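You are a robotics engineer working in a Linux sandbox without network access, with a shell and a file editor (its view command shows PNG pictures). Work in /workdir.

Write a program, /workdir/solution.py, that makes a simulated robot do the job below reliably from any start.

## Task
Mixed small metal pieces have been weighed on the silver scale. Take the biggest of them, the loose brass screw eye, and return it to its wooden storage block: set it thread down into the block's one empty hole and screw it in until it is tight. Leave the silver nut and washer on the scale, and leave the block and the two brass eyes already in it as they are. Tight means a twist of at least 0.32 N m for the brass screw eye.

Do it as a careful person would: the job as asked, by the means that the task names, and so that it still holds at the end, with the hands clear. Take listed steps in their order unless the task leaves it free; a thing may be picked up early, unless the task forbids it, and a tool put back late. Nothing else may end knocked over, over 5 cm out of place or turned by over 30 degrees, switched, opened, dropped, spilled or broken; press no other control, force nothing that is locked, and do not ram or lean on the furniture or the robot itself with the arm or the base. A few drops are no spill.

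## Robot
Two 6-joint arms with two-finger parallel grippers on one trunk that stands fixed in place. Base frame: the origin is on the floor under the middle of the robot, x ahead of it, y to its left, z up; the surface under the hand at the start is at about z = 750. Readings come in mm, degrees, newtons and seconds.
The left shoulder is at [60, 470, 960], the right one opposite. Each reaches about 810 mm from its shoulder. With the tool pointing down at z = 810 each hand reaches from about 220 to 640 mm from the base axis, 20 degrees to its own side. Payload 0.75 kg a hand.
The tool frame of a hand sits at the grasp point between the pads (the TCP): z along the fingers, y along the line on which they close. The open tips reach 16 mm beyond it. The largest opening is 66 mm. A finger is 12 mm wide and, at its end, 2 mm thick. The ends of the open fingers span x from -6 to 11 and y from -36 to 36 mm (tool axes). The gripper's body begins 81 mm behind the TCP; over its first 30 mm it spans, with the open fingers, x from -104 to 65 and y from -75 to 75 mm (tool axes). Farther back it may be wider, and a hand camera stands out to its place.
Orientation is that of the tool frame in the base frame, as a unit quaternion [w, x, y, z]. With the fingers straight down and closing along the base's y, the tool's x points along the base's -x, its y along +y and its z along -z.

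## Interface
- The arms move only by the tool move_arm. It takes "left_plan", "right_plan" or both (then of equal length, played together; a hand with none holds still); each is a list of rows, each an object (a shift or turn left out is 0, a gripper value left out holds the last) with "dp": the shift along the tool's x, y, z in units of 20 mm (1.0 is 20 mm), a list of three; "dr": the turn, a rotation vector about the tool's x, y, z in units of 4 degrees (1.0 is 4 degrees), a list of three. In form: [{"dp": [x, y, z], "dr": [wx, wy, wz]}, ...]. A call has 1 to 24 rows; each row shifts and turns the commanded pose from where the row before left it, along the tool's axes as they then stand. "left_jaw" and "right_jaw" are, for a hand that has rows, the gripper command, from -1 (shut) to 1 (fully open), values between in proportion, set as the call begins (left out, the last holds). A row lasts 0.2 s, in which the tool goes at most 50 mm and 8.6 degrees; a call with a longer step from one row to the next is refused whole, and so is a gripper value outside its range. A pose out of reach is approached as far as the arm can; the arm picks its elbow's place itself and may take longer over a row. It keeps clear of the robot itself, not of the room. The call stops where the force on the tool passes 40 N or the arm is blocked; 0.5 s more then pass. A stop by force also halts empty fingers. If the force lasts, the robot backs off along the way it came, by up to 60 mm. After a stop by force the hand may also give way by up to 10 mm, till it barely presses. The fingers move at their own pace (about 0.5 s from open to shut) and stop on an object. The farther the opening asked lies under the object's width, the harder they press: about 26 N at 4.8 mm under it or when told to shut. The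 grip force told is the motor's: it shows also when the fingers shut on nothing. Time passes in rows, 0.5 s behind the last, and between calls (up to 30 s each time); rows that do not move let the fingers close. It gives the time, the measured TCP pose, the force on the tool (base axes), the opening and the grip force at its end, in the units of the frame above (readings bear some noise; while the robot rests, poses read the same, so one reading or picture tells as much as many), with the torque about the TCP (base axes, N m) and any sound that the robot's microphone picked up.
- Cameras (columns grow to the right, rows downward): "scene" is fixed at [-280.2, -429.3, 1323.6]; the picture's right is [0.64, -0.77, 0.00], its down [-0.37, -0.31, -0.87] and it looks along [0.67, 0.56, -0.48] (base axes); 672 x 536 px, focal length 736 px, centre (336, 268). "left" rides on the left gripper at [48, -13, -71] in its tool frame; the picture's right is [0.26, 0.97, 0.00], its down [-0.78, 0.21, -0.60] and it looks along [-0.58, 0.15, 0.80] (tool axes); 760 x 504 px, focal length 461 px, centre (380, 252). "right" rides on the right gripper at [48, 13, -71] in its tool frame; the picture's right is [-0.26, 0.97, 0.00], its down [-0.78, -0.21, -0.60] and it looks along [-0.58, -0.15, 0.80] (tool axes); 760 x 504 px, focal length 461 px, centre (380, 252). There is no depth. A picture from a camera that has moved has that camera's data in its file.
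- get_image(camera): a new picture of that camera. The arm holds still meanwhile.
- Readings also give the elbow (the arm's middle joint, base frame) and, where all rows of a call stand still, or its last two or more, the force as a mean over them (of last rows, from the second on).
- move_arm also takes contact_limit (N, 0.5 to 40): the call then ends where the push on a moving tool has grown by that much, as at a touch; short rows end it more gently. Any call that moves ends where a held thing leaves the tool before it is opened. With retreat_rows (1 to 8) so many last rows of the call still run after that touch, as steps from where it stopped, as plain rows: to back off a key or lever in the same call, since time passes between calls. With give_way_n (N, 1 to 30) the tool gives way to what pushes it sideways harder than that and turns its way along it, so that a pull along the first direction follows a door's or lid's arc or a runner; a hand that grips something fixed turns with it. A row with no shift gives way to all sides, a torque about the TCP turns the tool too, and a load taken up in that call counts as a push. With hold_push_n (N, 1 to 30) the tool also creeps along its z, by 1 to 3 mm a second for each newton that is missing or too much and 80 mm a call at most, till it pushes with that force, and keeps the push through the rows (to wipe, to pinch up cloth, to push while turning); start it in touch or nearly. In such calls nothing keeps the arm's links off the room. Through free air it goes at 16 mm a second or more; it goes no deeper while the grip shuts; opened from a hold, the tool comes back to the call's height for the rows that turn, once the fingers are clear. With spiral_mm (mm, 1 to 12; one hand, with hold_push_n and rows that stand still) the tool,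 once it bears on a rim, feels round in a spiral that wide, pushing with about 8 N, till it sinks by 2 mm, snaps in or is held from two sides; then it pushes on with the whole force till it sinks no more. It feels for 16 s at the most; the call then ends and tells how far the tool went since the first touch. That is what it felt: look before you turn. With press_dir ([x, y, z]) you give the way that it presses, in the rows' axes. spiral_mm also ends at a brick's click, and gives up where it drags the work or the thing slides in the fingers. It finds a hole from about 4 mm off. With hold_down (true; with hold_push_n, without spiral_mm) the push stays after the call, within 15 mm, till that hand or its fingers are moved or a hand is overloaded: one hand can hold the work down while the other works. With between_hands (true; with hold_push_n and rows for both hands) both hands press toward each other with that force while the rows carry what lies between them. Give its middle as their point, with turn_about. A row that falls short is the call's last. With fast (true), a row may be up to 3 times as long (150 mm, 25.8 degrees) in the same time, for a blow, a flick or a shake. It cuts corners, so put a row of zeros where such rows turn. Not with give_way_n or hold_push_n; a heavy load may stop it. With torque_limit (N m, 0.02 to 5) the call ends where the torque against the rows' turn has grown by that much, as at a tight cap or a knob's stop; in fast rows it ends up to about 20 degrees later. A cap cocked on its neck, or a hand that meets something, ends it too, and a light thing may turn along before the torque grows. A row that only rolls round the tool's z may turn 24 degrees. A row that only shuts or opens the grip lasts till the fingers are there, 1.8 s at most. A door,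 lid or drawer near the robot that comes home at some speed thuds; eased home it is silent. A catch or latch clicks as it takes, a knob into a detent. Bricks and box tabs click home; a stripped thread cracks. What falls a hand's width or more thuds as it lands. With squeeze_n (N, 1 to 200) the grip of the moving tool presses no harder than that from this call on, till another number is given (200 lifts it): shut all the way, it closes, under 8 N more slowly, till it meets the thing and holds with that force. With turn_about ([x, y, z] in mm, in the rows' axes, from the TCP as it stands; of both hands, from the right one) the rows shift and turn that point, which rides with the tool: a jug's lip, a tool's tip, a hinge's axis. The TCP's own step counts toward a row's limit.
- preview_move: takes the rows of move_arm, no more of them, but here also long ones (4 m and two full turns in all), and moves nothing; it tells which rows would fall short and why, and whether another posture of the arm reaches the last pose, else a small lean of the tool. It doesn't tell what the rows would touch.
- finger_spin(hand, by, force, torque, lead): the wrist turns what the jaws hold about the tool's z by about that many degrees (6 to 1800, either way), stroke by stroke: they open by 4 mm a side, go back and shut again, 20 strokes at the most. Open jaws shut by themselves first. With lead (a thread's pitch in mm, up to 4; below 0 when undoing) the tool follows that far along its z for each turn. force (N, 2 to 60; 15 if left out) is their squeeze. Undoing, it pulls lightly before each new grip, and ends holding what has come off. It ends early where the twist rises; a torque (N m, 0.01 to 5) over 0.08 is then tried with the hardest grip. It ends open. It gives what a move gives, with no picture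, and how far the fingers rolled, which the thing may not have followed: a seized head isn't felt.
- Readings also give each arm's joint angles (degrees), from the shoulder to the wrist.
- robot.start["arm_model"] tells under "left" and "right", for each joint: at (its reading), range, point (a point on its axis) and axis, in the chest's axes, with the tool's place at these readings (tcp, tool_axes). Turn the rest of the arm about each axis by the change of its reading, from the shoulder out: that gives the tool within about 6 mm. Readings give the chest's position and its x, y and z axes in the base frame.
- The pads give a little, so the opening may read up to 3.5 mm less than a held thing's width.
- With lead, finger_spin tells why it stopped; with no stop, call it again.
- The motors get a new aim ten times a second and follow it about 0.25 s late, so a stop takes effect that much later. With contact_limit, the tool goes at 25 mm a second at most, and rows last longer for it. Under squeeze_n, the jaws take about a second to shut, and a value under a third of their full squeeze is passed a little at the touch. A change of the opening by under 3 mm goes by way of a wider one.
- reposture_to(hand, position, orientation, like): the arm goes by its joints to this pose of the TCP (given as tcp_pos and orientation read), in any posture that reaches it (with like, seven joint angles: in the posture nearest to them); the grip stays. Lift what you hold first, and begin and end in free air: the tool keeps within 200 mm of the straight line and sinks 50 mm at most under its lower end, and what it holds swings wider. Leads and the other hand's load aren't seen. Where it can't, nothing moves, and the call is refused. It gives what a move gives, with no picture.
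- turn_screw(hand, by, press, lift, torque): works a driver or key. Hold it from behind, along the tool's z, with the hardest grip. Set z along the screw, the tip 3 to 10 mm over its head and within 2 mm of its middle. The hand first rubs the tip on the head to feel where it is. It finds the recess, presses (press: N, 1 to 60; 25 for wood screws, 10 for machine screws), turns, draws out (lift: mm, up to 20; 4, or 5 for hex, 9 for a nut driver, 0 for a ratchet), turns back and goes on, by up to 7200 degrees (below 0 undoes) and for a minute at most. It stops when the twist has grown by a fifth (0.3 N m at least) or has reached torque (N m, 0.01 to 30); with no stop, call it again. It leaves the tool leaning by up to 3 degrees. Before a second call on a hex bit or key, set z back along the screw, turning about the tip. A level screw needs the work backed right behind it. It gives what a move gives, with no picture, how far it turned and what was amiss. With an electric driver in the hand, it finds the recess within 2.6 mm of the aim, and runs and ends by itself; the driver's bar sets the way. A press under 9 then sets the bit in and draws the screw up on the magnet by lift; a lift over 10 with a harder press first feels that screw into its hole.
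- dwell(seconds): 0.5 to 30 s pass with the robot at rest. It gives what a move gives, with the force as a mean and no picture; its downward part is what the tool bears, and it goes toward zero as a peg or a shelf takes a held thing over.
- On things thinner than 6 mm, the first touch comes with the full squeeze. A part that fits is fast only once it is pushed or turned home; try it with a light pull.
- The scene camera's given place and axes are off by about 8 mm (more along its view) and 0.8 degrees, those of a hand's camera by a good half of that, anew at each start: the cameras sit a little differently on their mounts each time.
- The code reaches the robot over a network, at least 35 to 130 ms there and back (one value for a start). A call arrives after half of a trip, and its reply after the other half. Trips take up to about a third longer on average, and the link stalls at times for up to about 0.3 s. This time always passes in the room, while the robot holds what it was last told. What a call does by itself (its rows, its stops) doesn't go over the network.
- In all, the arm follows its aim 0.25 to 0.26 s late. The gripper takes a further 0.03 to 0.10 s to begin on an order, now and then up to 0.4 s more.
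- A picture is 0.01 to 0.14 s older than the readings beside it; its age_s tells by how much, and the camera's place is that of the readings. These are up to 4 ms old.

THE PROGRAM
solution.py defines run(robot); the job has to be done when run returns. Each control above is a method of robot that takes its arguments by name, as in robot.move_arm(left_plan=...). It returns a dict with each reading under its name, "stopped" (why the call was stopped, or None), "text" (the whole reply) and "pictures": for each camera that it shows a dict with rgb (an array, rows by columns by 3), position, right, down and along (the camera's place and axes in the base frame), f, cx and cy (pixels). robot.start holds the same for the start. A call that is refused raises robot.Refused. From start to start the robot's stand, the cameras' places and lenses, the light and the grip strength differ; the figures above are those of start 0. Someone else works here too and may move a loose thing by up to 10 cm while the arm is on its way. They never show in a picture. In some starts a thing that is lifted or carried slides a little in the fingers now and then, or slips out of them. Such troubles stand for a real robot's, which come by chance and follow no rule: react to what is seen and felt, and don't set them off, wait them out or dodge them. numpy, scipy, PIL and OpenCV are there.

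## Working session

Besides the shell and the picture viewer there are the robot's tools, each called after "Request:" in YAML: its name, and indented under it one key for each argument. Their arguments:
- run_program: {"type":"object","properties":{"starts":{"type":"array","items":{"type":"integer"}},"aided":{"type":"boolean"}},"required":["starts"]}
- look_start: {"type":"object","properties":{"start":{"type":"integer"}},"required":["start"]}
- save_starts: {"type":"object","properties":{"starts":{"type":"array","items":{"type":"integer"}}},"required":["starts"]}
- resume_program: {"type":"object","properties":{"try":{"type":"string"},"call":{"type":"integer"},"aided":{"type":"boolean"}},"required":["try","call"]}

Start 0 reads:
time: 0.0
left_tcp_pos: [338.4, 103.6, 1048.8]
left_orientation: [-0.004, 0.001, 1.0, 0.006]
left_wrist_force: [-0.4, 0.7, -0.8]
left_wrist_torque: [0.01, -0.02, -0.02]
left_gripper_width: 66.1
left_grasp_force: 0.1
left_joint angles: [52.8, 21.3, 0.0, 62.9, -0.1, 96.6, 52.6]
left_elbow: [159.4, 337.0, 1216.4]
right_tcp_pos: [364.7, -205.2, 1047.5]
right_orientation: [-0.004, -0.001, 1.0, -0.004]
right_wrist_force: [-0.3, -0.9, 0.0]
right_wrist_torque: [-0.01, 0.05, 0.0]
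right_gripper_width: 66.0
right_grasp_force: 0.0
right_joint angles: [41.0, 9.0, 0.0, 80.9, 0.0, 90.7, 40.9]
right_elbow: [139.5, -402.6, 1247.9]
chest position: [0.0, -0.0, 960.0]
chest axes: [[1.0, -0.0002, 0.0], [0.0002, 1.0, 0.0], [0.0, 0.0, 1.0]]
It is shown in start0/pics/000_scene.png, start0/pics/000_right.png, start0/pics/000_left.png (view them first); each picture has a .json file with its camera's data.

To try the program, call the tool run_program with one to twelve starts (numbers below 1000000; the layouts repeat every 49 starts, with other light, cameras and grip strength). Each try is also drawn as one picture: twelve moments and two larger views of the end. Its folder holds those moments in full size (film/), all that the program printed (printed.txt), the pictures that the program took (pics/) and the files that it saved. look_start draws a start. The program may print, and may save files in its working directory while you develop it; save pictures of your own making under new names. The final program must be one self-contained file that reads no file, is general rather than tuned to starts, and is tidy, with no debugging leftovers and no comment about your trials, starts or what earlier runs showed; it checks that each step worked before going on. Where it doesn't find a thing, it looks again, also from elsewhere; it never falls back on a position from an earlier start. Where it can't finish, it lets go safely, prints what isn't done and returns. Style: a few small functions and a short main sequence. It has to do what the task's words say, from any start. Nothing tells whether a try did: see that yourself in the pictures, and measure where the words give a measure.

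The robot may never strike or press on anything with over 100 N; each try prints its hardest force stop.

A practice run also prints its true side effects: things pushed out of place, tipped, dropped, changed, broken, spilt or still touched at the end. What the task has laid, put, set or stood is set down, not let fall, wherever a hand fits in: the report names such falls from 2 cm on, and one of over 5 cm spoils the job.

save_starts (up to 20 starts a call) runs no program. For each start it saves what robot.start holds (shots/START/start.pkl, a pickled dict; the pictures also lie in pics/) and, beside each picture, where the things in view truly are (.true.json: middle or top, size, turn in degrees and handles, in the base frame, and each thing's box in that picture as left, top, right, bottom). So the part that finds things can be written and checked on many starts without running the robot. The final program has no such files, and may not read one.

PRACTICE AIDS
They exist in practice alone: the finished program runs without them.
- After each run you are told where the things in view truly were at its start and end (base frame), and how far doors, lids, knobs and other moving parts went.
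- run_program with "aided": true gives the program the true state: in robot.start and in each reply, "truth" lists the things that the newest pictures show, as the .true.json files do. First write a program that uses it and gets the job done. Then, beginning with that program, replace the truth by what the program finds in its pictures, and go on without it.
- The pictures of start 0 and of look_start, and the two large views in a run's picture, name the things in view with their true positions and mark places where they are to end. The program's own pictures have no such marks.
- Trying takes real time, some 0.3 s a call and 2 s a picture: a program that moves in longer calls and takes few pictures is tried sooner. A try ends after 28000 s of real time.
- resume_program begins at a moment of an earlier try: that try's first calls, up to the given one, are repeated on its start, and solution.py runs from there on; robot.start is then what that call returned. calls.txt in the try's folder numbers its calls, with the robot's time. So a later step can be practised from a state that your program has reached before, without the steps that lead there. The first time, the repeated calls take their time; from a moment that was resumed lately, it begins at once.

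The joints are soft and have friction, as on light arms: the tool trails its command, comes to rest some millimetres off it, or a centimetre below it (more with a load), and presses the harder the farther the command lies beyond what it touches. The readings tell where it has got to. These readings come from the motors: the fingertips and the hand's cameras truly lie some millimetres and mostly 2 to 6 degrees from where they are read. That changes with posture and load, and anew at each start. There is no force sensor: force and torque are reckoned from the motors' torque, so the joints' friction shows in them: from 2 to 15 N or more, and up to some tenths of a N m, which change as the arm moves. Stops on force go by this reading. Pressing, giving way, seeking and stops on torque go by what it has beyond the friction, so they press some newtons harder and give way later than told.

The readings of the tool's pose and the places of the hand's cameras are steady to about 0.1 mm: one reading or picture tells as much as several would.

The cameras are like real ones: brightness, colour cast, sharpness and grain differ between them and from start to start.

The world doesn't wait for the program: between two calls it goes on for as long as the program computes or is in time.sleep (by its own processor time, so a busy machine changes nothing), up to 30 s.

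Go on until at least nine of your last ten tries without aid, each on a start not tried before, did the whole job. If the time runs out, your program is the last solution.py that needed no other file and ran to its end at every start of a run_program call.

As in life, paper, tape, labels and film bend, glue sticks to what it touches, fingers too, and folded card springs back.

```bash
cd /workdir; ls -laR . | head -50; cat start0/pics/*.json; nproc; free -g; python3 -c "import cv2, numpy, scipy; print(cv2.__version__, numpy.__version__, scipy.__version__)"; pip list 2>/dev/null
```

```text
.:
total 16
drwxr-xr-x  4 agent agent 4096 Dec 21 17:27 .
drwxr-xr-x 22 root  root  4096 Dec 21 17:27 ..
drwxr-xr-x  2 agent agent 4096 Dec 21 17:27 pics
drwxr-xr-x  3 agent agent 4096 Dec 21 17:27 start0

./pics:
total 8
drwxr-xr-x 2 agent agent 4096 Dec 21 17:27 .
drwxr-xr-x 4 agent agent 4096 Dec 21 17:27 ..

./start0:
total 12
drwxr-xr-x 3 agent agent 4096 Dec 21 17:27 .
drwxr-xr-x 4 agent agent 4096 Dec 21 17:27 ..
drwxr-xr-x 2 agent agent 4096 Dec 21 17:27 pics

./start0/pics:
total 1316
drwxr-xr-x 2 agent agent   4096 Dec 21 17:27 .
drwxr-xr-x 3 agent agent   4096 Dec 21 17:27 ..
-rw-r--r-- 1 agent agent    194 Jan  1  1970 000_left.json
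-rw-r--r-- 1 agent agent 410090 Jan  1  1970 000_left.png
-rw-r--r-- 1 agent agent    197 Jan  1  1970 000_right.json
-rw-r--r-- 1 agent agent 410635 Jan  1  1970 000_right.png
-rw-r--r-- 1 agent agent    197 Jan  1  1970 000_scene.json
-rw-r--r-- 1 agent agent 496341 Jan  1  1970 000_scene.png
{"position": [290.5, 90.3, 1119.5], "right": [-0.2532, 0.9674, 0.0118], "down": [0.7805, 0.197, 0.5933], "along": [0.5715, 0.1594, -0.8049], "f": 461.3, "cx": 380.0, "cy": 252.0, "age_s": 0.045}{"position": [317.8, -191.3, 1118.8], "right": [0.2547, 0.967, -0.0103], "down": [0.7804, -0.1993, 0.5926], "along": [0.571, -0.1591, -0.8054], "f": 461.3, "cx": 380.0, "cy": 252.0, "age_s": 0.033}{"position": [-280.2, -429.3, 1323.6], "right": [0.644, -0.7651, 0.0], "down": [-0.3706, -0.3119, -0.8748], "along": [0.6693, 0.5634, -0.4844], "f": 736.3, "cx": 336.0, "cy": 268.0, "age_s": 0.085}2
               total        used        free      shared  buff/cache   available
Mem:               3           0           3           0           0           3
Swap:              0           0           0
4.12.0 2.3.5 1.16.1
```

View /workdir/start0/pics/000_scene.png

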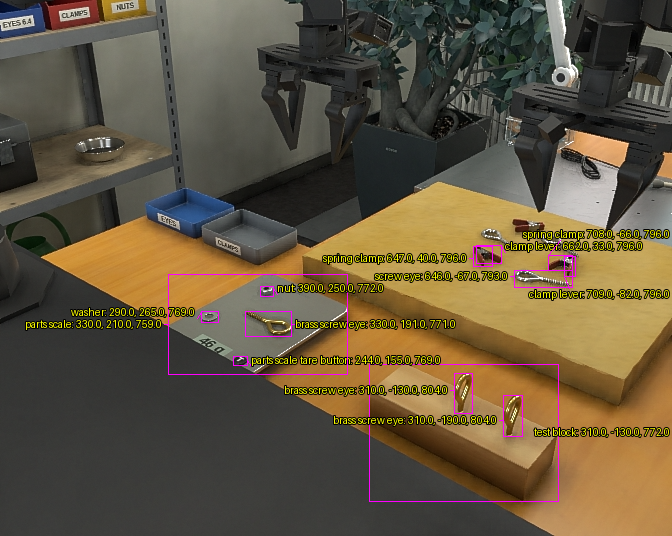

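View /workdir/start0/pics/000_right.png

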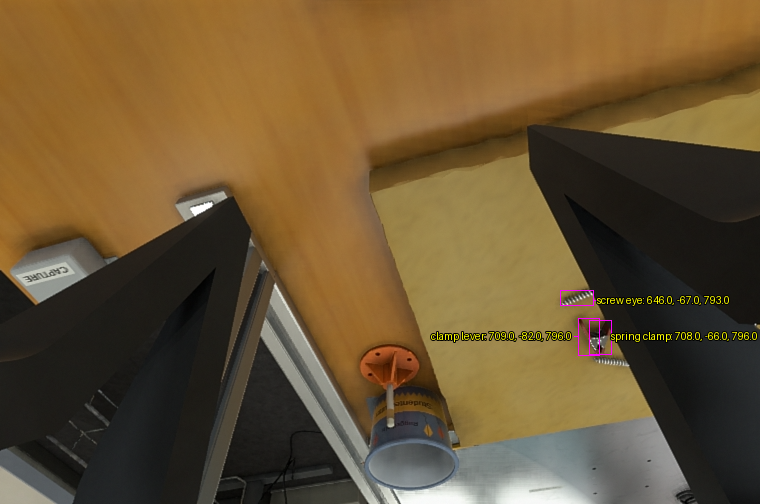

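View /workdir/start0/pics/000_left.png

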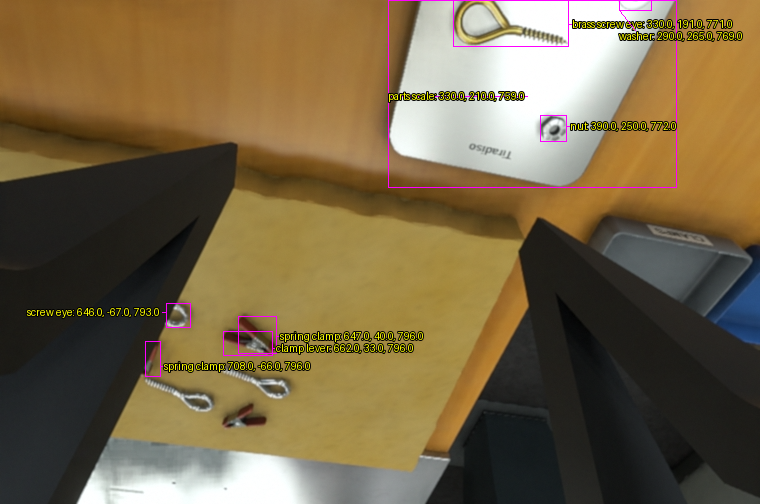

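Request:
save_starts:
  starts: [0,1,2,3,4,5,6,7,8,9,10,11,12,13,14,15,16,17,18,19]

```text
shots/0: start.pkl, pics/000_scene.true.json, pics/000_right.true.json, pics/000_left.true.json
shots/1: start.pkl, pics/000_scene.true.json, pics/000_right.true.json, pics/000_left.true.json
shots/2: start.pkl, pics/000_scene.true.json, pics/000_right.true.json, pics/000_left.true.json
shots/3: start.pkl, pics/000_scene.true.json, pics/000_right.true.json, pics/000_left.true.json
shots/4: start.pkl, pics/000_scene.true.json, pics/000_right.true.json, pics/000_left.true.json
shots/5: start.pkl, pics/000_scene.true.json, pics/000_right.true.json, pics/000_left.true.json
shots/6: start.pkl, pics/000_scene.true.json, pics/000_right.true.json, pics/000_left.true.json
shots/7: start.pkl, pics/000_scene.true.json, pics/000_right.true.json, pics/000_left.true.json
shots/8: start.pkl, pics/000_scene.true.json, pics/000_right.true.json, pics/000_left.true.json
shots/9: start.pkl, pics/000_scene.true.json, pics/000_right.true.json, pics/000_left.true.json
shots/10: start.pkl, pics/000_scene.true.json, pics/000_right.true.json, pics/000_left.true.json
shots/11: start.pkl, pics/000_scene.true.json, pics/000_right.true.json, pics/000_left.true.json
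shots/12: start.pkl, pics/000_scene.true.json, pics/000_right.true.json, pics/000_left.true.json
shots/13: start.pkl, pics/000_scene.true.json, pics/000_right.true.json, pics/000_left.true.json
shots/14: start.pkl, pics/000_scene.true.json, pics/000_right.true.json, pics/000_left.true.json
shots/15: start.pkl, pics/000_scene.true.json, pics/000_right.true.json, pics/000_left.true.json
shots/16: start.pkl, pics/000_scene.true.json, pics/000_right.true.json, pics/000_left.true.json
shots/17: start.pkl, pics/000_scene.true.json, pics/000_right.true.json, pics/000_left.true.json
shots/18: start.pkl, pics/000_scene.true.json, pics/000_right.true.json, pics/000_left.true.json
shots/19: start.pkl, pics/000_scene.true.json, pics/000_right.true.json, pics/000_left.true.json
```

Request:
look_start:
  start: 1

```text
time: 0.0
left_tcp_pos: [354.1, 1.1, 993.9]
left_orientation: [-0.005, 0.001, 1.0, 0.008]
left_wrist_force: [6.1, -11.2, 4.9]
left_wrist_torque: [0.33, 0.18, -0.03]
left_gripper_width: 65.8
left_grasp_force: 0.1
left_joint angles: [57.9, 51.8, 0.0, 19.7, 0.0, 109.5, 57.8]
left_elbow: [201.6, 238.6, 1102.7]
right_tcp_pos: [317.9, -271.8, 1067.9]
right_orientation: [-0.003, -0.001, 1.0, -0.002]
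right_wrist_force: [-1.0, 0.1, 0.2]
right_wrist_torque: [-0.02, 0.03, 0.02]
right_gripper_width: 65.9
right_grasp_force: 0.1
right_joint angles: [37.5, -6.2, 0.0, 95.6, 0.0, 91.0, 37.4]
right_elbow: [80.9, -454.8, 1263.3]
chest position: [-0.0, 0.1, 960.0]
chest axes: [[1.0, -0.0002, 0.0], [0.0002, 1.0, 0.0], [0.0, 0.0, 1.0]]
pictures: runs/002_start1/pics/000_scene.png, runs/002_start1/pics/000_right.png, runs/002_start1/pics/000_left.png
```

```bash
cd /workdir; ls shots/0 shots/0/pics; cat shots/0/pics/000_scene.true.json; echo; python3 -c "
import pickle
d=pickle.load(open('shots/0/start.pkl','rb'))
for k,v in d.items():
    if k=='pictures':
        for c,p in v.items(): print(c,{a:(b if a!='rgb' else b.shape) for a,b in p.items()})
    else: print(k,':',v)
"
```

```text
shots/0:
pics
start.pkl

shots/0/pics:
000_left.json
000_left.png
000_left.true.json
000_right.json
000_right.png
000_right.true.json
000_scene.json
000_scene.png
000_scene.true.json
{"time_s": 0.0, "things": [{"name": "test block", "centre": [310.0, -130.0, 772.0], "size": [200.0, 70.0, 45.0], "yaw": -90.0, "tilt": 0, "foot_top_z": [750.0, 795.0], "box": [369, 364, 558, 501]}, {"name": "brass screw eye", "centre": [310.0, -190.0, 804.0], "size": [9.0, 36.0, 85.0], "yaw": -90.0, "tilt": 0, "foot_top_z": [762.0, 846.0], "box": [503, 395, 522, 436]}, {"name": "brass screw eye", "centre": [310.0, -130.0, 804.0], "size": [9.0, 36.0, 85.0], "yaw": -90.0, "tilt": 0, "foot_top_z": [762.0, 846.0], "box": [454, 373, 472, 413]}, {"name": "brass screw eye", "centre": [330.0, 191.0, 771.0], "size": [9.0, 36.0, 85.0], "yaw": -95.0, "tilt": 90, "foot_top_z": [767.0, 776.0], "box": [245, 311, 291, 336]}, {"name": "parts scale tare button", "centre": [244.0, 155.0, 769.0], "handles": [[244.0, 155.0, 771.0]], "moves":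 "slides", "axis": [0.0, 0.0, -1.0], "now": -0.0, "shut_open": [0.0, 2.0], "box": [233, 356, 247, 365]}, {"name": "parts scale", "centre": [330.0, 210.0, 759.0], "size": [170.0, 220.0, 18.0], "yaw": -90.0, "tilt": 0, "foot_top_z": [750.0, 768.0], "box": [168, 274, 347, 374]}, {"name": "nut", "centre": [390.0, 250.0, 772.0], "size": [19.0, 16.0, 8.0], "yaw": -90.0, "tilt": 0, "foot_top_z": [768.0, 776.0], "box": [260, 286, 273, 296]}, {"name": "washer", "centre": [290.0, 265.0, 769.0], "size": [24.0, 24.0, 3.0], "yaw": -90.0, "tilt": 0, "foot_top_z": [768.0, 771.0], "box": [201, 311, 218, 322]}, {"name": "spring clamp", "centre": [647.0, 40.0, 796.0], "size": [51.0, 17.0, 12.0], "yaw": 60.0, "tilt": 0, "foot_top_z": [790.0, 802.0], "box": [473, 246, 492, 266]}, {"name": "screw eye", "centre": [646.0, -67.0, 793.0], "size": [85.0, 36.0, 9.0], "yaw": -75.0, "tilt": 0, "foot_top_z": [789.0, 798.0], "box": [514, 270, 572, 287]}, {"name": "clamp lever", "centre": [662.0, 33.0, 796.0], "handles": [[659.0, 13.0, 796.0]], "moves": "turns", "axis": [0.0, 0.0, -1.0], "pivot": [657.0, 39.0, 796.0], "now": -0.0, "shut_open": [0.0, 27.0], "box": [476, 245, 501, 263]}, {"name": "clamp lever", "centre": [709.0, -82.0, 796.0], "handles": [[690.0, -90.0, 796.0]], "moves": "turns", "axis": [0.0, 0.0, -1.0], "pivot": [712.0, -74.0, 796.0], "now": -0.0, "shut_open": [0.0, 27.0], "box": [564, 256, 575, 276]}, {"name": "spring clamp", "centre": [708.0, -66.0, 796.0], "size": [51.0, 17.0, 12.0], "yaw": 1.0, "tilt": 0, "foot_top_z": [790.0, 802.0], "box": [548, 255, 572, 270]}]}
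stopped : None
text : time: 0.0
left_tcp_pos: [338.4, 103.6, 1048.8]
left_orientation: [-0.004, 0.001, 1.0, 0.006]
left_wrist_force: [-0.4, 0.7, -0.8]
left_wrist_torque: [0.01, -0.02, -0.02]
left_gripper_width: 66.1
left_grasp_force: 0.1
left_joint angles: [52.8, 21.3, 0.0, 62.9, -0.1, 96.6, 52.6]
left_elbow: [159.4, 337.0, 1216.4]
right_tcp_pos: [364.7, -205.2, 1047.5]
right_orientation: [-0.004, -0.001, 1.0, -0.004]
right_wrist_force: [-0.3, -0.9, 0.0]
right_wrist_torque: [-0.01, 0.05, 0.0]
right_gripper_width: 66.0
right_grasp_force: 0.0
right_joint angles: [41.0, 9.0, 0.0, 80.9, 0.0, 90.7, 40.9]
right_elbow: [139.5, -402.6, 1247.9]
chest position: [0.0, -0.0, 960.0]
chest axes: [[1.0, -0.0002, 0.0], [0.0002, 1.0, 0.0], [0.0, 0.0, 1.0]]
time : 0.0
left_tcp_pos : [338.4, 103.6, 1048.8]
left_orientation : [-0.004, 0.001, 1.0, 0.006]
left_wrist_force : [-0.4, 0.7, -0.8]
left_wrist_torque : [0.01, -0.02, -0.02]
left_gripper_width : 66.1
left_grasp_force : 0.1
left_joint angles : [52.8, 21.3, 0.0, 62.9, -0.1, 96.6, 52.6]
left_elbow : [159.4, 337.0, 1216.4]
right_tcp_pos : [364.7, -205.2, 1047.5]
right_orientation : [-0.004, -0.001, 1.0, -0.004]
right_wrist_force : [-0.3, -0.9, 0.0]
right_wrist_torque : [-0.01, 0.05, 0.0]
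right_gripper_width : 66.0
right_grasp_force : 0.0
right_joint angles : [41.0, 9.0, 0.0, 80.9, 0.0, 90.7, 40.9]
right_elbow : [139.5, -402.6, 1247.9]
chest position : [0.0, -0.0, 960.0]
chest axes : [[1.0, -0.0002, 0.0], [0.0002, 1.0, 0.0], [0.0, 0.0, 1.0]]
scene {'position': array([-280.2, -429.3, 1323.6]), 'right': array([ 0.644 , -0.7651,  0.    ]), 'down': array([-0.3706, -0.3119, -0.8748]), 'along': array([ 0.6693,  0.5634, -0.4844]), 'f': 736.3, 'cx': 336.0, 'cy': 268.0, 'age_s': 0.085, 'rgb': (536, 672, 3)}
right {'position': array([ 317.8, -191.3, 1118.8]), 'right': array([ 0.2547,  0.967 , -0.0103]), 'down': array([ 0.7804, -0.1993,  0.5926]), 'along': array([ 0.571 , -0.1591, -0.8054]), 'f': 461.3, 'cx': 380.0, 'cy': 252.0, 'age_s': 0.033, 'rgb': (504, 760, 3)}
left {'position': array([ 290.5,   90.3, 1119.5]), 'right': array([-0.2532,  0.9674,  0.0118]), 'down': array([0.7805, 0.197 , 0.5933]), 'along': array([ 0.5715,  0.1594, -0.8049]), 'f': 461.3, 'cx': 380.0, 'cy': 252.0, 'age_s': 0.045, 'rgb': (504, 760, 3)}
arm_model : {'left': {'at': [52.77, 21.29, 0.0, 62.87, -0.06, 96.65, 52.59], 'range': [[-175.0, 175.0], [-104.0, 70.0], [0.0, 0.0], [2.0, 178.0], [-175.0, 175.0], [-105.0, 126.0], [-175.0, 175.0]], 'point': [[60.0, 470.0, -48.0], [60.0, 470.0, 0.0], [60.0, 470.0, 0.0], [159.4, 339.1, 257.9], [279.8, 180.7, 278.3], [340.0, 101.5, 288.5], [339.2, 102.7, 183.8]], 'axis': [[0.0, 0.0, -1.0], [0.7963, 0.605, 0.0], [0.0, 0.0, 0.0], [0.7963, 0.605, 0.0], [-0.6018, 0.7921, -0.1019], [0.7962, 0.605, 0.0011], [0.0076, -0.0118, 0.9999]], 'slides': [False, False, False, False, False, False, False], 'tcp': [338.5, 103.8, 88.8], 'tool_axes': [[-1.0, 0.0023, 0.0068], [0.0024, 0.9999, 0.0118], [-0.0068, 0.0118, -0.9999]]}, 'right': {'at': [41.03, 9.04, 0.0, 80.91, -0.02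, 90.67, 40.88], 'range': [[-175.0, 175.0], [-104.0, 70.0], [0.0, 0.0], [2.0, 178.0], [-175.0, 175.0], [-105.0, 126.0], [-175.0, 175.0]], 'point': [[60.0, -470.0, -48.1], [60.0, -470.0, 0.0], [60.0, -470.0, 0.0], [139.9, -400.5, 286.9], [290.8, -269.2, 287.1], [366.2, -203.5, 287.2], [365.4, -204.3, 182.5]], 'axis': [[0.0, 0.0, 1.0], [-0.6564, 0.7544, 0.0], [0.0, 0.0, 0.0], [-0.6564, 0.7544, 0.0], [0.7544, 0.6564, 0.0009], [-0.6564, 0.7544, -0.0003], [-0.0079, -0.0072, -0.9999]], 'slides': [False, False, False, False, False, False, False], 'tcp': [364.7, -205.0, 87.5], 'tool_axes': [[-1.0, -0.0018, 0.0071], [-0.0018, 1.0, -0.0072], [-0.0071, -0.0072, -0.9999]]}}
```

```bash
cd /workdir; mkdir -p v; python3 -c "
from PIL import Image
for part in range(2):
  W=Image.new('RGB',(672*3,536*3))
  for i in range(9):
    W.paste(Image.open(f'shots/{i+part*9}/pics/000_scene.png'),((i%3)*672,(i//3)*536))
  W.save(f'v/m{part}.png')
"
```

```text
(no output)
```

View /workdir/v/m0.png

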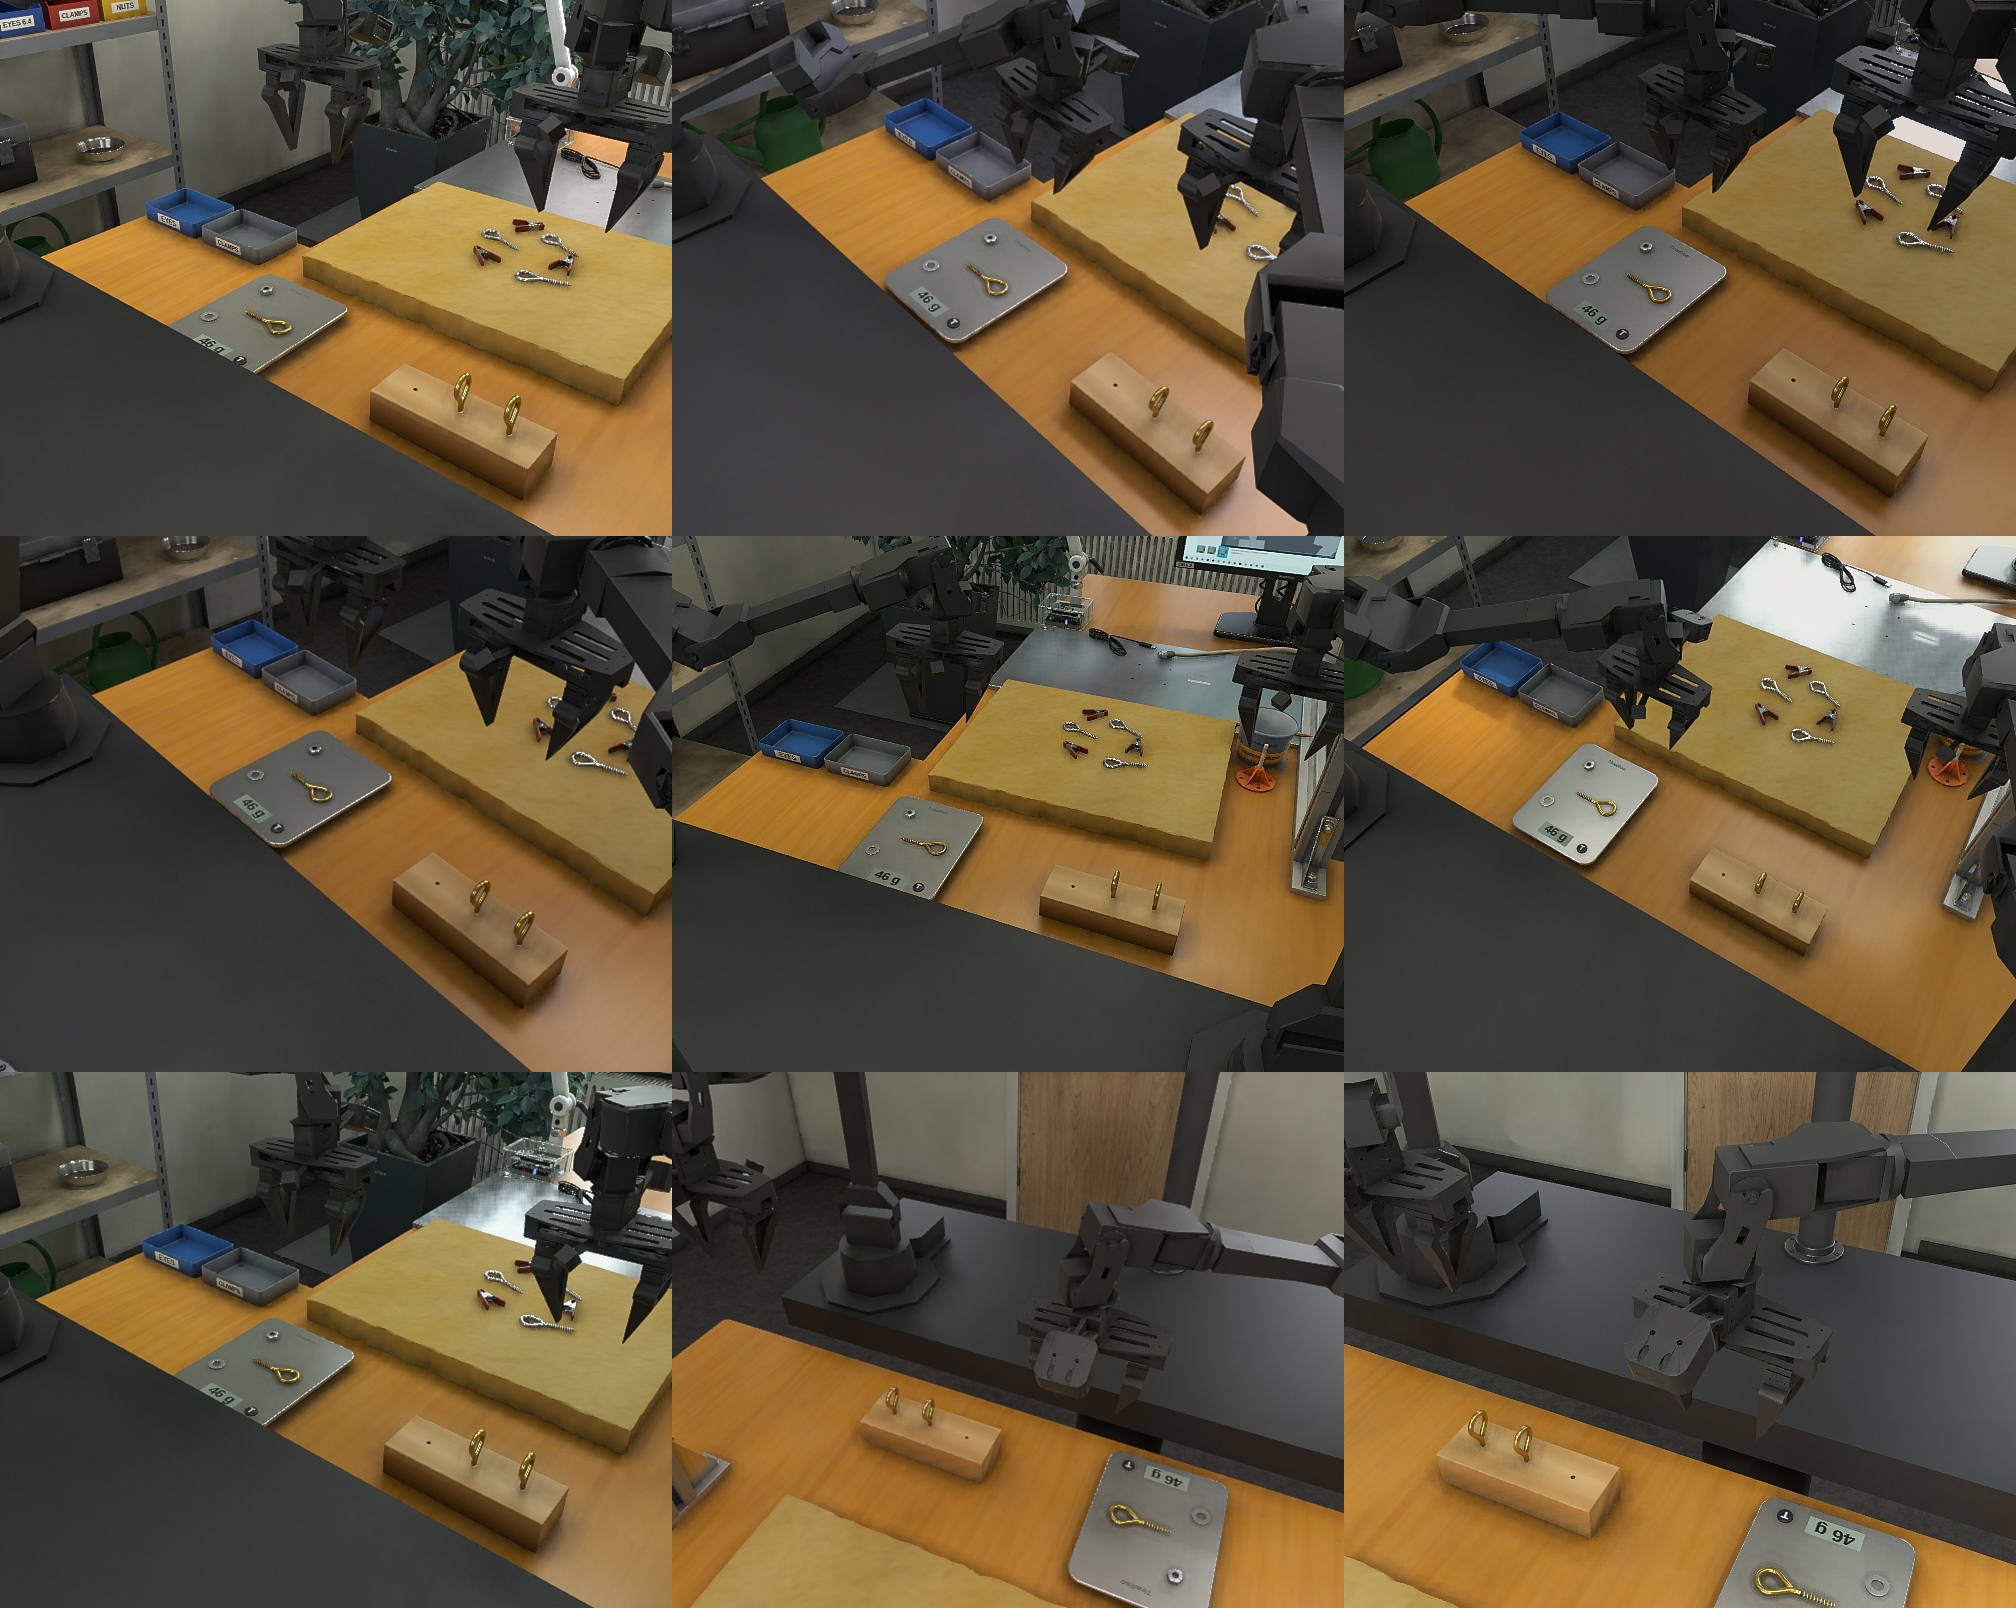

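Request:
save_starts:
  starts: [20,21,22,23,24,25,26,27,28,29,30,31,32,33,34,35,36,37,38,39]

```text
shots/20: start.pkl, pics/000_scene.true.json, pics/000_right.true.json, pics/000_left.true.json
shots/21: start.pkl, pics/000_scene.true.json, pics/000_right.true.json, pics/000_left.true.json
shots/22: start.pkl, pics/000_scene.true.json, pics/000_right.true.json, pics/000_left.true.json
shots/23: start.pkl, pics/000_scene.true.json, pics/000_right.true.json, pics/000_left.true.json
shots/24: start.pkl, pics/000_scene.true.json, pics/000_right.true.json, pics/000_left.true.json
shots/25: start.pkl, pics/000_scene.true.json, pics/000_right.true.json, pics/000_left.true.json
shots/26: start.pkl, pics/000_scene.true.json, pics/000_right.true.json, pics/000_left.true.json
shots/27: start.pkl, pics/000_scene.true.json, pics/000_right.true.json, pics/000_left.true.json
shots/28: start.pkl, pics/000_scene.true.json, pics/000_right.true.json, pics/000_left.true.json
shots/29: start.pkl, pics/000_scene.true.json, pics/000_right.true.json, pics/000_left.true.json
shots/30: start.pkl, pics/000_scene.true.json, pics/000_right.true.json, pics/000_left.true.json
shots/31: start.pkl, pics/000_scene.true.json, pics/000_right.true.json, pics/000_left.true.json
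shots/32: start.pkl, pics/000_scene.true.json, pics/000_right.true.json, pics/000_left.true.json
shots/33: start.pkl, pics/000_scene.true.json, pics/000_right.true.json, pics/000_left.true.json
shots/34: start.pkl, pics/000_scene.true.json, pics/000_right.true.json, pics/000_left.true.json
shots/35: start.pkl, pics/000_scene.true.json, pics/000_right.true.json, pics/000_left.true.json
shots/36: start.pkl, pics/000_scene.true.json, pics/000_right.true.json, pics/000_left.true.json
shots/37: start.pkl, pics/000_scene.true.json, pics/000_right.true.json, pics/000_left.true.json
shots/38: start.pkl, pics/000_scene.true.json, pics/000_right.true.json, pics/000_left.true.json
shots/39: start.pkl, pics/000_scene.true.json, pics/000_right.true.json, pics/000_left.true.json
```

Request:
save_starts:
  starts: [40,41,42,43,44,45,46,47,48,49,50,51,52,53,54,55,56,57,58,59]

```text
shots/40: start.pkl, pics/000_scene.true.json, pics/000_right.true.json, pics/000_left.true.json
shots/41: start.pkl, pics/000_scene.true.json, pics/000_right.true.json, pics/000_left.true.json
shots/42: start.pkl, pics/000_scene.true.json, pics/000_right.true.json, pics/000_left.true.json
shots/43: start.pkl, pics/000_scene.true.json, pics/000_right.true.json, pics/000_left.true.json
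shots/44: start.pkl, pics/000_scene.true.json, pics/000_right.true.json, pics/000_left.true.json
shots/45: start.pkl, pics/000_scene.true.json, pics/000_right.true.json, pics/000_left.true.json
shots/46: start.pkl, pics/000_scene.true.json, pics/000_right.true.json, pics/000_left.true.json
shots/47: start.pkl, pics/000_scene.true.json, pics/000_right.true.json, pics/000_left.true.json
shots/48: start.pkl, pics/000_scene.true.json, pics/000_right.true.json, pics/000_left.true.json
shots/49: start.pkl, pics/000_scene.true.json, pics/000_right.true.json, pics/000_left.true.json
shots/50: start.pkl, pics/000_scene.true.json, pics/000_right.true.json, pics/000_left.true.json
shots/51: start.pkl, pics/000_scene.true.json, pics/000_right.true.json, pics/000_left.true.json
shots/52: start.pkl, pics/000_scene.true.json, pics/000_right.true.json, pics/000_left.true.json
shots/53: start.pkl, pics/000_scene.true.json, pics/000_right.true.json, pics/000_left.true.json
shots/54: start.pkl, pics/000_scene.true.json, pics/000_right.true.json, pics/000_left.true.json
shots/55: start.pkl, pics/000_scene.true.json, pics/000_right.true.json, pics/000_left.true.json
shots/56: start.pkl, pics/000_scene.true.json, pics/000_right.true.json, pics/000_left.true.json
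shots/57: start.pkl, pics/000_scene.true.json, pics/000_right.true.json, pics/000_left.true.json
shots/58: start.pkl, pics/000_scene.true.json, pics/000_right.true.json, pics/000_left.true.json
shots/59: start.pkl, pics/000_scene.true.json, pics/000_right.true.json, pics/000_left.true.json
```

```bash
cd /workdir; cat > tab.py <<'E'
import json,pickle,numpy as np,sys
for s in range(60):
    T={}
    L=[]
    for c in ['scene','left','right']:
        for t in json.load(open(f'shots/{s}/pics/000_{c}.true.json'))['things']:
            k=(t['name'],tuple(t['centre']))
            if k not in T: T[k]=t
    d=pickle.load(open(f'shots/{s}/start.pkl','rb'))
    o=f'{s:2d} '
    for k,t in T.items():
        if t['name']=='test block': o+=f"blk {t['centre']} {t['yaw']} "
    for k,t in T.items():
        if t['name']=='brass screw eye' and t['tilt']>45: o+=f"eye {t['centre']} {t['yaw']} "
    for k,t in T.items():
        if t['name']=='parts scale': o+=f"sc {t['centre'][:2]} {t['yaw']} "
    for k,t in T.items():
        if t['name']=='brass screw eye' and t['tilt']<45: o+=f"e {t['centre'][:2]} {t['yaw']} "
    p=d['pictures']['scene']
    o+=f" cam {p['position'].round(0).tolist()} f{p['f']:.0f} L{np.round(d['left_tcp_pos']).tolist()} R{np.round(d['right_tcp_pos']).tolist()} {d['chest position']}"
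    print(o.replace('.0',''))
E
python3 tab.py
```

```text
 0 blk [310, -130, 772] -90 eye [330, 191, 771] -95 sc [330, 210] -90 e [310, -190] -90 e [310, -130] -90  cam [-280, -429, 1324] f736 L[338, 104, 1049] R[365, -205, 1048] [0, -0, 960]
 1 blk [310, -230, 772] -90 eye [330, 91, 771] -95 sc [330, 110] -90 e [310, -290] -90 e [310, -230] -90  cam [-150, -494, 1483] f736 L[354, 1, 994] R[318, -272, 1068] [-0, 0.1, 960]
 2 blk [310, -180, 772] -90 eye [330, 141, 771] -95 sc [330, 160] -90 e [310, -180] -90 e [310, -240] -90  cam [-201, -397, 1488] f736 L[347, 69, 996] R[291, -202, 1124] [-0.1, -0, 960.1]
 3 blk [310, -130, 772] -90 eye [330, 191, 771] -95 sc [330, 210] -90 e [310, -130] -90 e [310, -190] -90  cam [-170, -444, 1437] f736 L[279, 78, 1070] R[322, -148, 1054] [0, -0, 959.9]
 4 blk [310, -230, 772] -90 eye [330, 91, 771] -95 sc [330, 110] -90 e [310, -290] -90 e [310, -230] -90  cam [-307, -313, 1461] f618 L[352, 41, 1030] R[431, -394, 1033] [0, 0, 959.9]
 5 blk [310, -180, 772] -90 eye [330, 141, 771] -95 sc [330, 160] -90 e [310, -240] -90 e [310, -180] -90  cam [-114, -301, 1590] f608 L[353, 31, 995] R[461, -339, 1018] [-0, 0.1, 960.1]
 6 blk [310, -130, 772] -90 eye [330, 191, 771] -95 sc [330, 210] -90 e [310, -190] -90 e [310, -130] -90  cam [-277, -381, 1374] f736 L[330, 127, 997] R[362, -208, 998] [-0, -0.1, 960.1]
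 7 blk [310, -230, 772] -90 eye [330, 91, 771] -95 sc [330, 110] -90 e [310, -230] -90 e [310, -290] -90  cam [829, 121, 1460] f600 L[354, 8, 995] R[403, -407, 1098] [0.1, -0, 960.1]
 8 blk [310, -180, 772] -90 eye [330, 141, 771] -95 sc [330, 160] -90 e [310, -240] -90 e [310, -180] -90  cam [766, 212, 1414] f736 L[347, 72, 996] R[348, -232, 1055] [0, -0.1, 960]
 9 blk [310, -130, 772] -90 eye [330, 191, 771] -95 sc [330, 210] -90 e [310, -190] -90 e [310, -130] -90  cam [654, 249, 1502] f724 L[277, 84, 1058] R[298, -192, 1100] [-0, 0.1, 959.9]
10 blk [310, -230, 772] -90 eye [330, 91, 771] -95 sc [330, 110] -90 e [310, -230] -90 e [310, -290] -90  cam [-242, -294, 1579] f591 L[354, -2, 999] R[403, -437, 1065] [-0.1, -0.1, 960]
11 blk [310, -180, 772] -90 eye [330, 141, 771] -95 sc [330, 160] -90 e [310, -180] -90 e [310, -240] -90  cam [872, -76, 1335] f736 L[353, 31, 995] R[336, -250, 1096] [0, -0.1, 959.8]
12 blk [310, -130, 772] -90 eye [330, 191, 771] -95 sc [330, 210] -90 e [310, -190] -90 e [310, -130] -90  cam [-210, -310, 1504] f736 L[324, 144, 998] R[307, -176, 1112] [0.2, -0.2, 960.2]
13 blk [310, -230, 772] -90 eye [330, 91, 771] -95 sc [330, 110] -90 e [310, -290] -90 e [310, -230] -90  cam [749, -123, 1520] f681 L[288, 30, 1068] R[378, -372, 1041] [0, -0, 960.1]
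14 blk [310, -180, 772] -90 eye [330, 141, 771] -95 sc [330, 160] -90 e [310, -240] -90 e [310, -180] -90  cam [53, 365, 1577] f587 L[342, 88, 997] R[404, -325, 1076] [0.1, 0.1, 960]
15 blk [310, -130, 772] -90 eye [330, 191, 771] -95 sc [330, 210] -90 e [310, -130] -90 e [310, -190] -90  cam [833, 51, 1364] f736 L[273, 98, 1064] R[320, -152, 1067] [-0.1, 0.1, 960]
16 blk [310, -230, 772] -90 eye [330, 91, 771] -95 sc [330, 110] -90 e [310, -290] -90 e [310, -230] -90  cam [-369, -372, 1352] f716 L[353, 31, 996] R[336, -323, 1039] [0.1, -0.1, 960]
17 blk [310, -180, 772] -90 eye [330, 141, 771] -95 sc [330, 160] -90 e [310, -240] -90 e [310, -180] -90  cam [-311, -490, 1815] f736 L[283, 63, 1058] R[366, -279, 1074] [0.1, -0.1, 960]
18 blk [310, -130, 772] -90 eye [330, 191, 771] -95 sc [330, 210] -90 e [310, -190] -90 e [310, -130] -90  cam [-131, -425, 1482] f736 L[329, 132, 1032] R[312, -167, 1048] [-0, 0, 960]
19 blk [310, -230, 772] -90 eye [330, 91, 771] -95 sc [330, 110] -90 e [310, -230] -90 e [310, -290] -90  cam [892, -195, 1425] f658 L[290, -6, 996] R[369, -428, 1121] [0.1, 0, 959.9]
20 blk [310, -180, 772] -90 eye [330, 141, 771] -95 sc [330, 160] -90 e [310, -180] -90 e [310, -240] -90  cam [-147, -407, 1516] f736 L[353, 31, 1027] R[289, -205, 1117] [-0, -0, 960.1]
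21 blk [310, -130, 772] -90 eye [330, 191, 771] -95 sc [330, 210] -90 e [310, -130] -90 e [310, -190] -90  cam [-532, -597, 1522] f736 L[340, 102, 1033] R[320, -152, 1043] [0.2, -0.1, 959.9]
22 blk [310, -230, 772] -90 eye [330, 91, 771] -95 sc [330, 110] -90 e [310, -290] -90 e [310, -230] -90  cam [1137, 7, 1684] f736 L[290, 5, 1034] R[412, -405, 1091] [-0.1, -0.1, 960]
23 blk [310, -180, 772] -90 eye [330, 141, 771] -95 sc [330, 160] -90 e [310, -240] -90 e [310, -180] -90  cam [-98, -412, 1538] f655 L[352, 43, 1027] R[403, -302, 1068] [0.1, 0.1, 959.9]
24 blk [310, -130, 772] -90 eye [330, 191, 771] -95 sc [330, 210] -90 e [310, -190] -90 e [310, -130] -90  cam [739, 245, 1421] f736 L[327, 135, 998] R[308, -175, 1098] [-0.1, -0, 960]
25 blk [310, -230, 772] -90 eye [330, 91, 771] -95 sc [330, 110] -90 e [310, -290] -90 e [310, -230] -90  cam [-345, -343, 1475] f608 L[290, 22, 1042] R[373, -427, 1088] [-0.1, -0.2, 960]
26 blk [310, -180, 772] -90 eye [330, 141, 771] -95 sc [330, 160] -90 e [310, -240] -90 e [310, -180] -90  cam [-483, -519, 1678] f736 L[353, 32, 1019] R[335, -250, 1088] [-0.1, 0.1, 960.1]
27 blk [310, -230, 772] -90 eye [330, 91, 771] -95 sc [330, 110] -90 e [310, -290] -90 e [310, -230] -90  cam [-300, -292, 1529] f610 L[352, 35, 996] R[360, -419, 1076] [-0.2, 0, 960.1]
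28 blk [310, -180, 772] -90 eye [330, 141, 771] -95 sc [330, 160] -90 e [310, -240] -90 e [310, -180] -90  cam [-115, -502, 1464] f736 L[348, 63, 996] R[326, -262, 1070] [-0, 0.1, 959.8]
29 blk [310, -230, 772] -90 eye [330, 91, 771] -95 sc [330, 110] -90 e [310, -290] -90 e [310, -230] -90  cam [759, -278, 1488] f736 L[290, 6, 1059] R[319, -376, 1124] [-0.1, -0, 960.1]
30 blk [310, -180, 772] -90 eye [330, 141, 771] -95 sc [330, 160] -90 e [310, -180] -90 e [310, -240] -90  cam [846, 89, 1355] f736 L[286, 47, 1074] R[293, -199, 1112] [-0, -0.1, 960]
31 blk [310, -230, 772] -90 eye [330, 91, 771] -95 sc [330, 110] -90 e [310, -230] -90 e [310, -290] -90  cam [-165, -426, 1511] f639 L[289, -20, 995] R[413, -341, 1082] [0, -0.1, 959.9]
32 blk [310, -180, 772] -90 eye [330, 141, 771] -95 sc [330, 160] -90 e [310, -240] -90 e [310, -180] -90  cam [-295, -313, 1455] f703 L[348, 72, 1024] R[310, -281, 1107] [-0, 0.1, 960]
33 blk [310, -230, 772] -90 eye [330, 91, 771] -95 sc [330, 110] -90 e [310, -290] -90 e [310, -230] -90  cam [753, 120, 1507] f600 L[290, -2, 996] R[405, -400, 1032] [-0.1, -0.1, 959.8]
34 blk [310, -180, 772] -90 eye [330, 141, 771] -95 sc [330, 160] -90 e [310, -240] -90 e [310, -180] -90  cam [837, 156, 1342] f736 L[346, 75, 1018] R[313, -278, 1107] [-0, -0, 960]
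35 blk [310, -230, 772] -90 eye [330, 91, 771] -95 sc [330, 110] -90 e [310, -230] -90 e [310, -290] -90  cam [785, -420, 1407] f736 L[290, -18, 995] R[371, -373, 1108] [-0.1, 0.1, 959.9]
36 blk [310, -180, 772] -90 eye [330, 141, 771] -95 sc [330, 160] -90 e [310, -240] -90 e [310, -180] -90  cam [932, 336, 1716] f736 L[282, 67, 1059] R[315, -275, 1122] [-0.1, 0, 959.8]
37 blk [310, -230, 772] -90 eye [330, 91, 771] -95 sc [330, 110] -90 e [310, -230] -90 e [310, -290] -90  cam [854, -137, 1465] f691 L[290, -6, 996] R[425, -377, 1068] [0.1, -0.2, 959.9]
38 blk [310, -180, 772] -90 eye [330, 141, 771] -95 sc [330, 160] -90 e [310, -240] -90 e [310, -180] -90  cam [816, -28, 1420] f736 L[286, 50, 1042] R[350, -228, 1034] [0.1, 0.2, 960]
39 blk [310, -180, 772] -90 eye [330, 141, 771] -95 sc [330, 160] -90 e [310, -240] -90 e [310, -180] -90  cam [-234, -533, 1324] f736 L[353, 26, 1023] R[315, -275, 1088] [-0, 0, 959.8]
40 blk [310, -180, 772] -90 eye [330, 141, 771] -95 sc [330, 160] -90 e [310, -240] -90 e [310, -180] -90  cam [813, -277, 1425] f736 L[348, 65, 995] R[399, -325, 1081] [0.1, 0.1, 960]
41 blk [310, -180, 772] -90 eye [330, 141, 771] -95 sc [330, 160] -90 e [310, -240] -90 e [310, -180] -90  cam [741, 196, 1479] f637 L[350, 53, 995] R[427, -296, 1035] [-0.1, -0.1, 960]
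42 blk [310, -180, 772] -90 eye [330, 141, 771] -95 sc [330, 160] -90 e [310, -240] -90 e [310, -180] -90  cam [-172, -401, 1494] f680 L[282, 64, 1064] R[364, -291, 1078] [-0, 0.2, 959.9]
43 blk [310, -180, 772] -90 eye [330, 141, 771] -95 sc [330, 160] -90 e [310, -240] -90 e [310, -180] -90  cam [1073, 43, 1654] f736 L[354, 28, 1020] R[382, -306, 1041] [-0.1, -0.2, 960]
44 blk [310, -180, 772] -90 eye [330, 141, 771] -95 sc [330, 160] -90 e [310, -240] -90 e [310, -180] -90  cam [-144, -306, 1567] f669 L[352, 45, 1031] R[339, -308, 1030] [-0, 0, 959.9]
45 blk [310, -180, 772] -90 eye [330, 141, 771] -95 sc [330, 160] -90 e [310, -240] -90 e [310, -180] -90  cam [870, 36, 1342] f736 L[348, 69, 996] R[372, -266, 1037] [0.1, -0.1, 960.1]
46 blk [310, -180, 772] -90 eye [330, 141, 771] -95 sc [330, 160] -90 e [310, -180] -90 e [310, -240] -90  cam [823, -63, 1408] f736 L[282, 69, 1072] R[296, -195, 1115] [0.1, -0.2, 960.2]
47 blk [310, -180, 772] -90 eye [330, 141, 771] -95 sc [330, 160] -90 e [310, -240] -90 e [310, -180] -90  cam [-129, -373, 1546] f716 L[352, 33, 996] R[355, -285, 1029] [0, 0.1, 959.7]
48 blk [310, -180, 772] -90 eye [330, 141, 771] -95 sc [330, 160] -90 e [310, -240] -90 e [310, -180] -90  cam [-239, -357, 1509] f625 L[283, 58, 1060] R[390, -351, 1068] [-0.1, -0.2, 960.1]
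49 blk [310, -130, 772] -90 eye [330, 191, 771] -95 sc [330, 210] -90 e [310, -190] -90 e [310, -130] -90  cam [644, 416, 1397] f722 L[336, 111, 996] R[305, -180, 1068] [0.1, -0.1, 960]
50 blk [310, -230, 772] -90 eye [330, 91, 771] -95 sc [330, 110] -90 e [310, -290] -90 e [310, -230] -90  cam [763, 89, 1477] f694 L[289, 27, 1050] R[306, -325, 1122] [0.1, 0, 959.9]
51 blk [310, -180, 772] -90 eye [330, 141, 771] -95 sc [330, 160] -90 e [310, -240] -90 e [310, -180] -90  cam [-165, -283, 1563] f706 L[351, 48, 996] R[368, -274, 1020] [0.1, -0, 960.1]
52 blk [310, -130, 772] -90 eye [330, 191, 771] -95 sc [330, 210] -90 e [310, -190] -90 e [310, -130] -90  cam [713, 294, 1421] f736 L[344, 82, 996] R[309, -173, 1069] [-0, -0.1, 959.9]
53 blk [310, -230, 772] -90 eye [330, 91, 771] -95 sc [330, 110] -90 e [310, -230] -90 e [310, -290] -90  cam [1027, -278, 1714] f736 L[289, -12, 994] R[316, -371, 1119] [0, -0.1, 960]
54 blk [310, -180, 772] -90 eye [330, 141, 771] -95 sc [330, 160] -90 e [310, -240] -90 e [310, -180] -90  cam [-307, -356, 1404] f736 L[350, 56, 1024] R[353, -225, 1047] [0, 0, 959.9]
55 blk [310, -130, 772] -90 eye [330, 191, 771] -95 sc [330, 210] -90 e [310, -130] -90 e [310, -190] -90  cam [-321, -361, 1358] f736 L[334, 120, 1028] R[326, -136, 998] [-0, -0.2, 959.9]
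56 blk [310, -230, 772] -90 eye [330, 91, 771] -95 sc [330, 110] -90 e [310, -290] -90 e [310, -230] -90  cam [-255, -388, 1478] f636 L[354, 2, 995] R[358, -384, 1022] [-0.2, 0.1, 960.1]
57 blk [310, -180, 772] -90 eye [330, 141, 771] -95 sc [330, 160] -90 e [310, -240] -90 e [310, -180] -90  cam [-510, -583, 1595] f736 L[347, 73, 996] R[360, -289, 1036] [-0.1, 0, 960.1]
58 blk [310, -130, 772] -90 eye [330, 191, 771] -95 sc [330, 210] -90 e [310, -190] -90 e [310, -130] -90  cam [-442, -665, 1556] f736 L[334, 118, 1017] R[309, -173, 1120] [0.1, 0, 960]
59 blk [310, -230, 772] -90 eye [330, 91, 771] -95 sc [330, 110] -90 e [310, -290] -90 e [310, -230] -90  cam [854, -52, 1384] f658 L[289, 26, 1042] R[362, -375, 1032] [-0.2, 0.2, 960]
```

```bash
cd /workdir; cat > base.py <<'E'
import numpy as np, pickle, time
from scipy.spatial.transform import Rotation as Rot

DOWN = np.diag([-1.0, 1.0, -1.0])

def rot(axis, deg):
    axis = np.asarray(axis, float)
    return Rot.from_rotvec(axis / np.linalg.norm(axis) * np.radians(deg)).as_matrix()

class Arm:
    def __init__(s, robot, side):
        s.robot, s.side = robot, side
        s.read(robot.start)
    def read(s, r):
        s.r = r
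        s.p = np.array(r[s.side + '_tcp_pos'], float)
        w, x, y, z = r[s.side + '_orientation']
        s.R = Rot.from_quat([x, y, z, w]).as_matrix()
        s.f = np.array(r[s.side + '_wrist_force'], float)
        s.t = np.array(r[s.side + '_wrist_torque'], float)
        s.w = r[s.side + '_gripper_width']
        s.q = np.array(r[s.side + '_joint angles'])
        return r
    def rows(s, p, R, step=30, ang=7, n=None):
        rv = Rot.from_matrix(s.R.T @ R).as_rotvec()
        d = np.asarray(p, float) - s.p
        n = n or int(max(1, np.ceil(np.linalg.norm(d) / step), np.ceil(np.degrees(np.linalg.norm(rv)) / ang)))
        out = []
        for i in range(n):
            Ri = s.R @ Rot.from_rotvec(rv * i / n).as_matrix()
            out.append({'dp': (Ri.T @ d / n / 20).tolist(), 'dr': (np.degrees(rv) / n / 4).tolist()})
        return out
    def play(s, rows, jaw=None, **kw):
        for i in range(0, len(rows), 24):
            a = {s.side + '_plan': rows[i:i + 24]}
            if jaw is not None: a[s.side + '_jaw'] = jaw
            s.read(s.robot.move_arm(**a, **kw))
            if s.r['stopped']: break
        return s.r
    def go(s, p, R=None, jaw=None, step=30, ang=7, **kw):
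        R = s.R if R is None else R
        s.play(s.rows(p, R, step, ang), jaw, **kw)
        print(s.side, 'go', np.round(p, 1), 'err', np.round(s.p - p, 1), 'rot', np.round(np.degrees(Rot.from_matrix(s.R @ R.T).as_rotvec()), 1), 'f', s.f, 't', s.t, 'w', s.w, s.r['stopped'])
        return s.r
    def snap(s, name=None, cam=None):
        r = s.robot.get_image(camera=cam or s.side)
        s.read(r)
        if name: pickle.dump(r, open(name + '.pkl', 'wb'))
        return r
E
cat > exp1.py <<'E'
def run(robot):
    L, R = Arm(robot, 'left'), Arm(robot, 'right')
    print([m for m in dir(robot) if not m.startswith('_')])
    print(robot.start.get('truth'))
    t=time.time()
    r = L.go([330, 180, 950], DOWN @ rot([0,1,0], 30))
    print(time.time()-t, r.keys(), r['pictures'].keys()); print(r['text'])
    r = L.snap('a1'); print(time.time()-t, r.keys(), r['pictures'].keys()); print(r['text'])
    print(robot.preview_move(left_plan=[{'dp':[0,0,0]}])['text'])
    r = L.go([330, 180, 950], DOWN @ rot([0,1,0], 30))
    r = L.go([330, 180, 950], DOWN @ rot([0,1,0], 30))
    L.go([300, 180, 840], DOWN @ rot([0,1,0], 30)); L.snap('a2')
    L.go([320, 180, 800], DOWN); L.snap('a3')
    R.read(L.r)
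    R.go([310, -130, 950], DOWN @ rot([0,1,0], 30)); R.snap('a4')
    R.go([300, -70, 860], DOWN); R.snap('a5')
    R.go([290, -70, 830], DOWN @ rot([0,1,0], 20)); R.snap('a6')
    R.go([290, -70, 830], None, jaw=-1); R.snap('a7')
E
cat base.py exp1.py > solution.py
```

```text
(no output)
```

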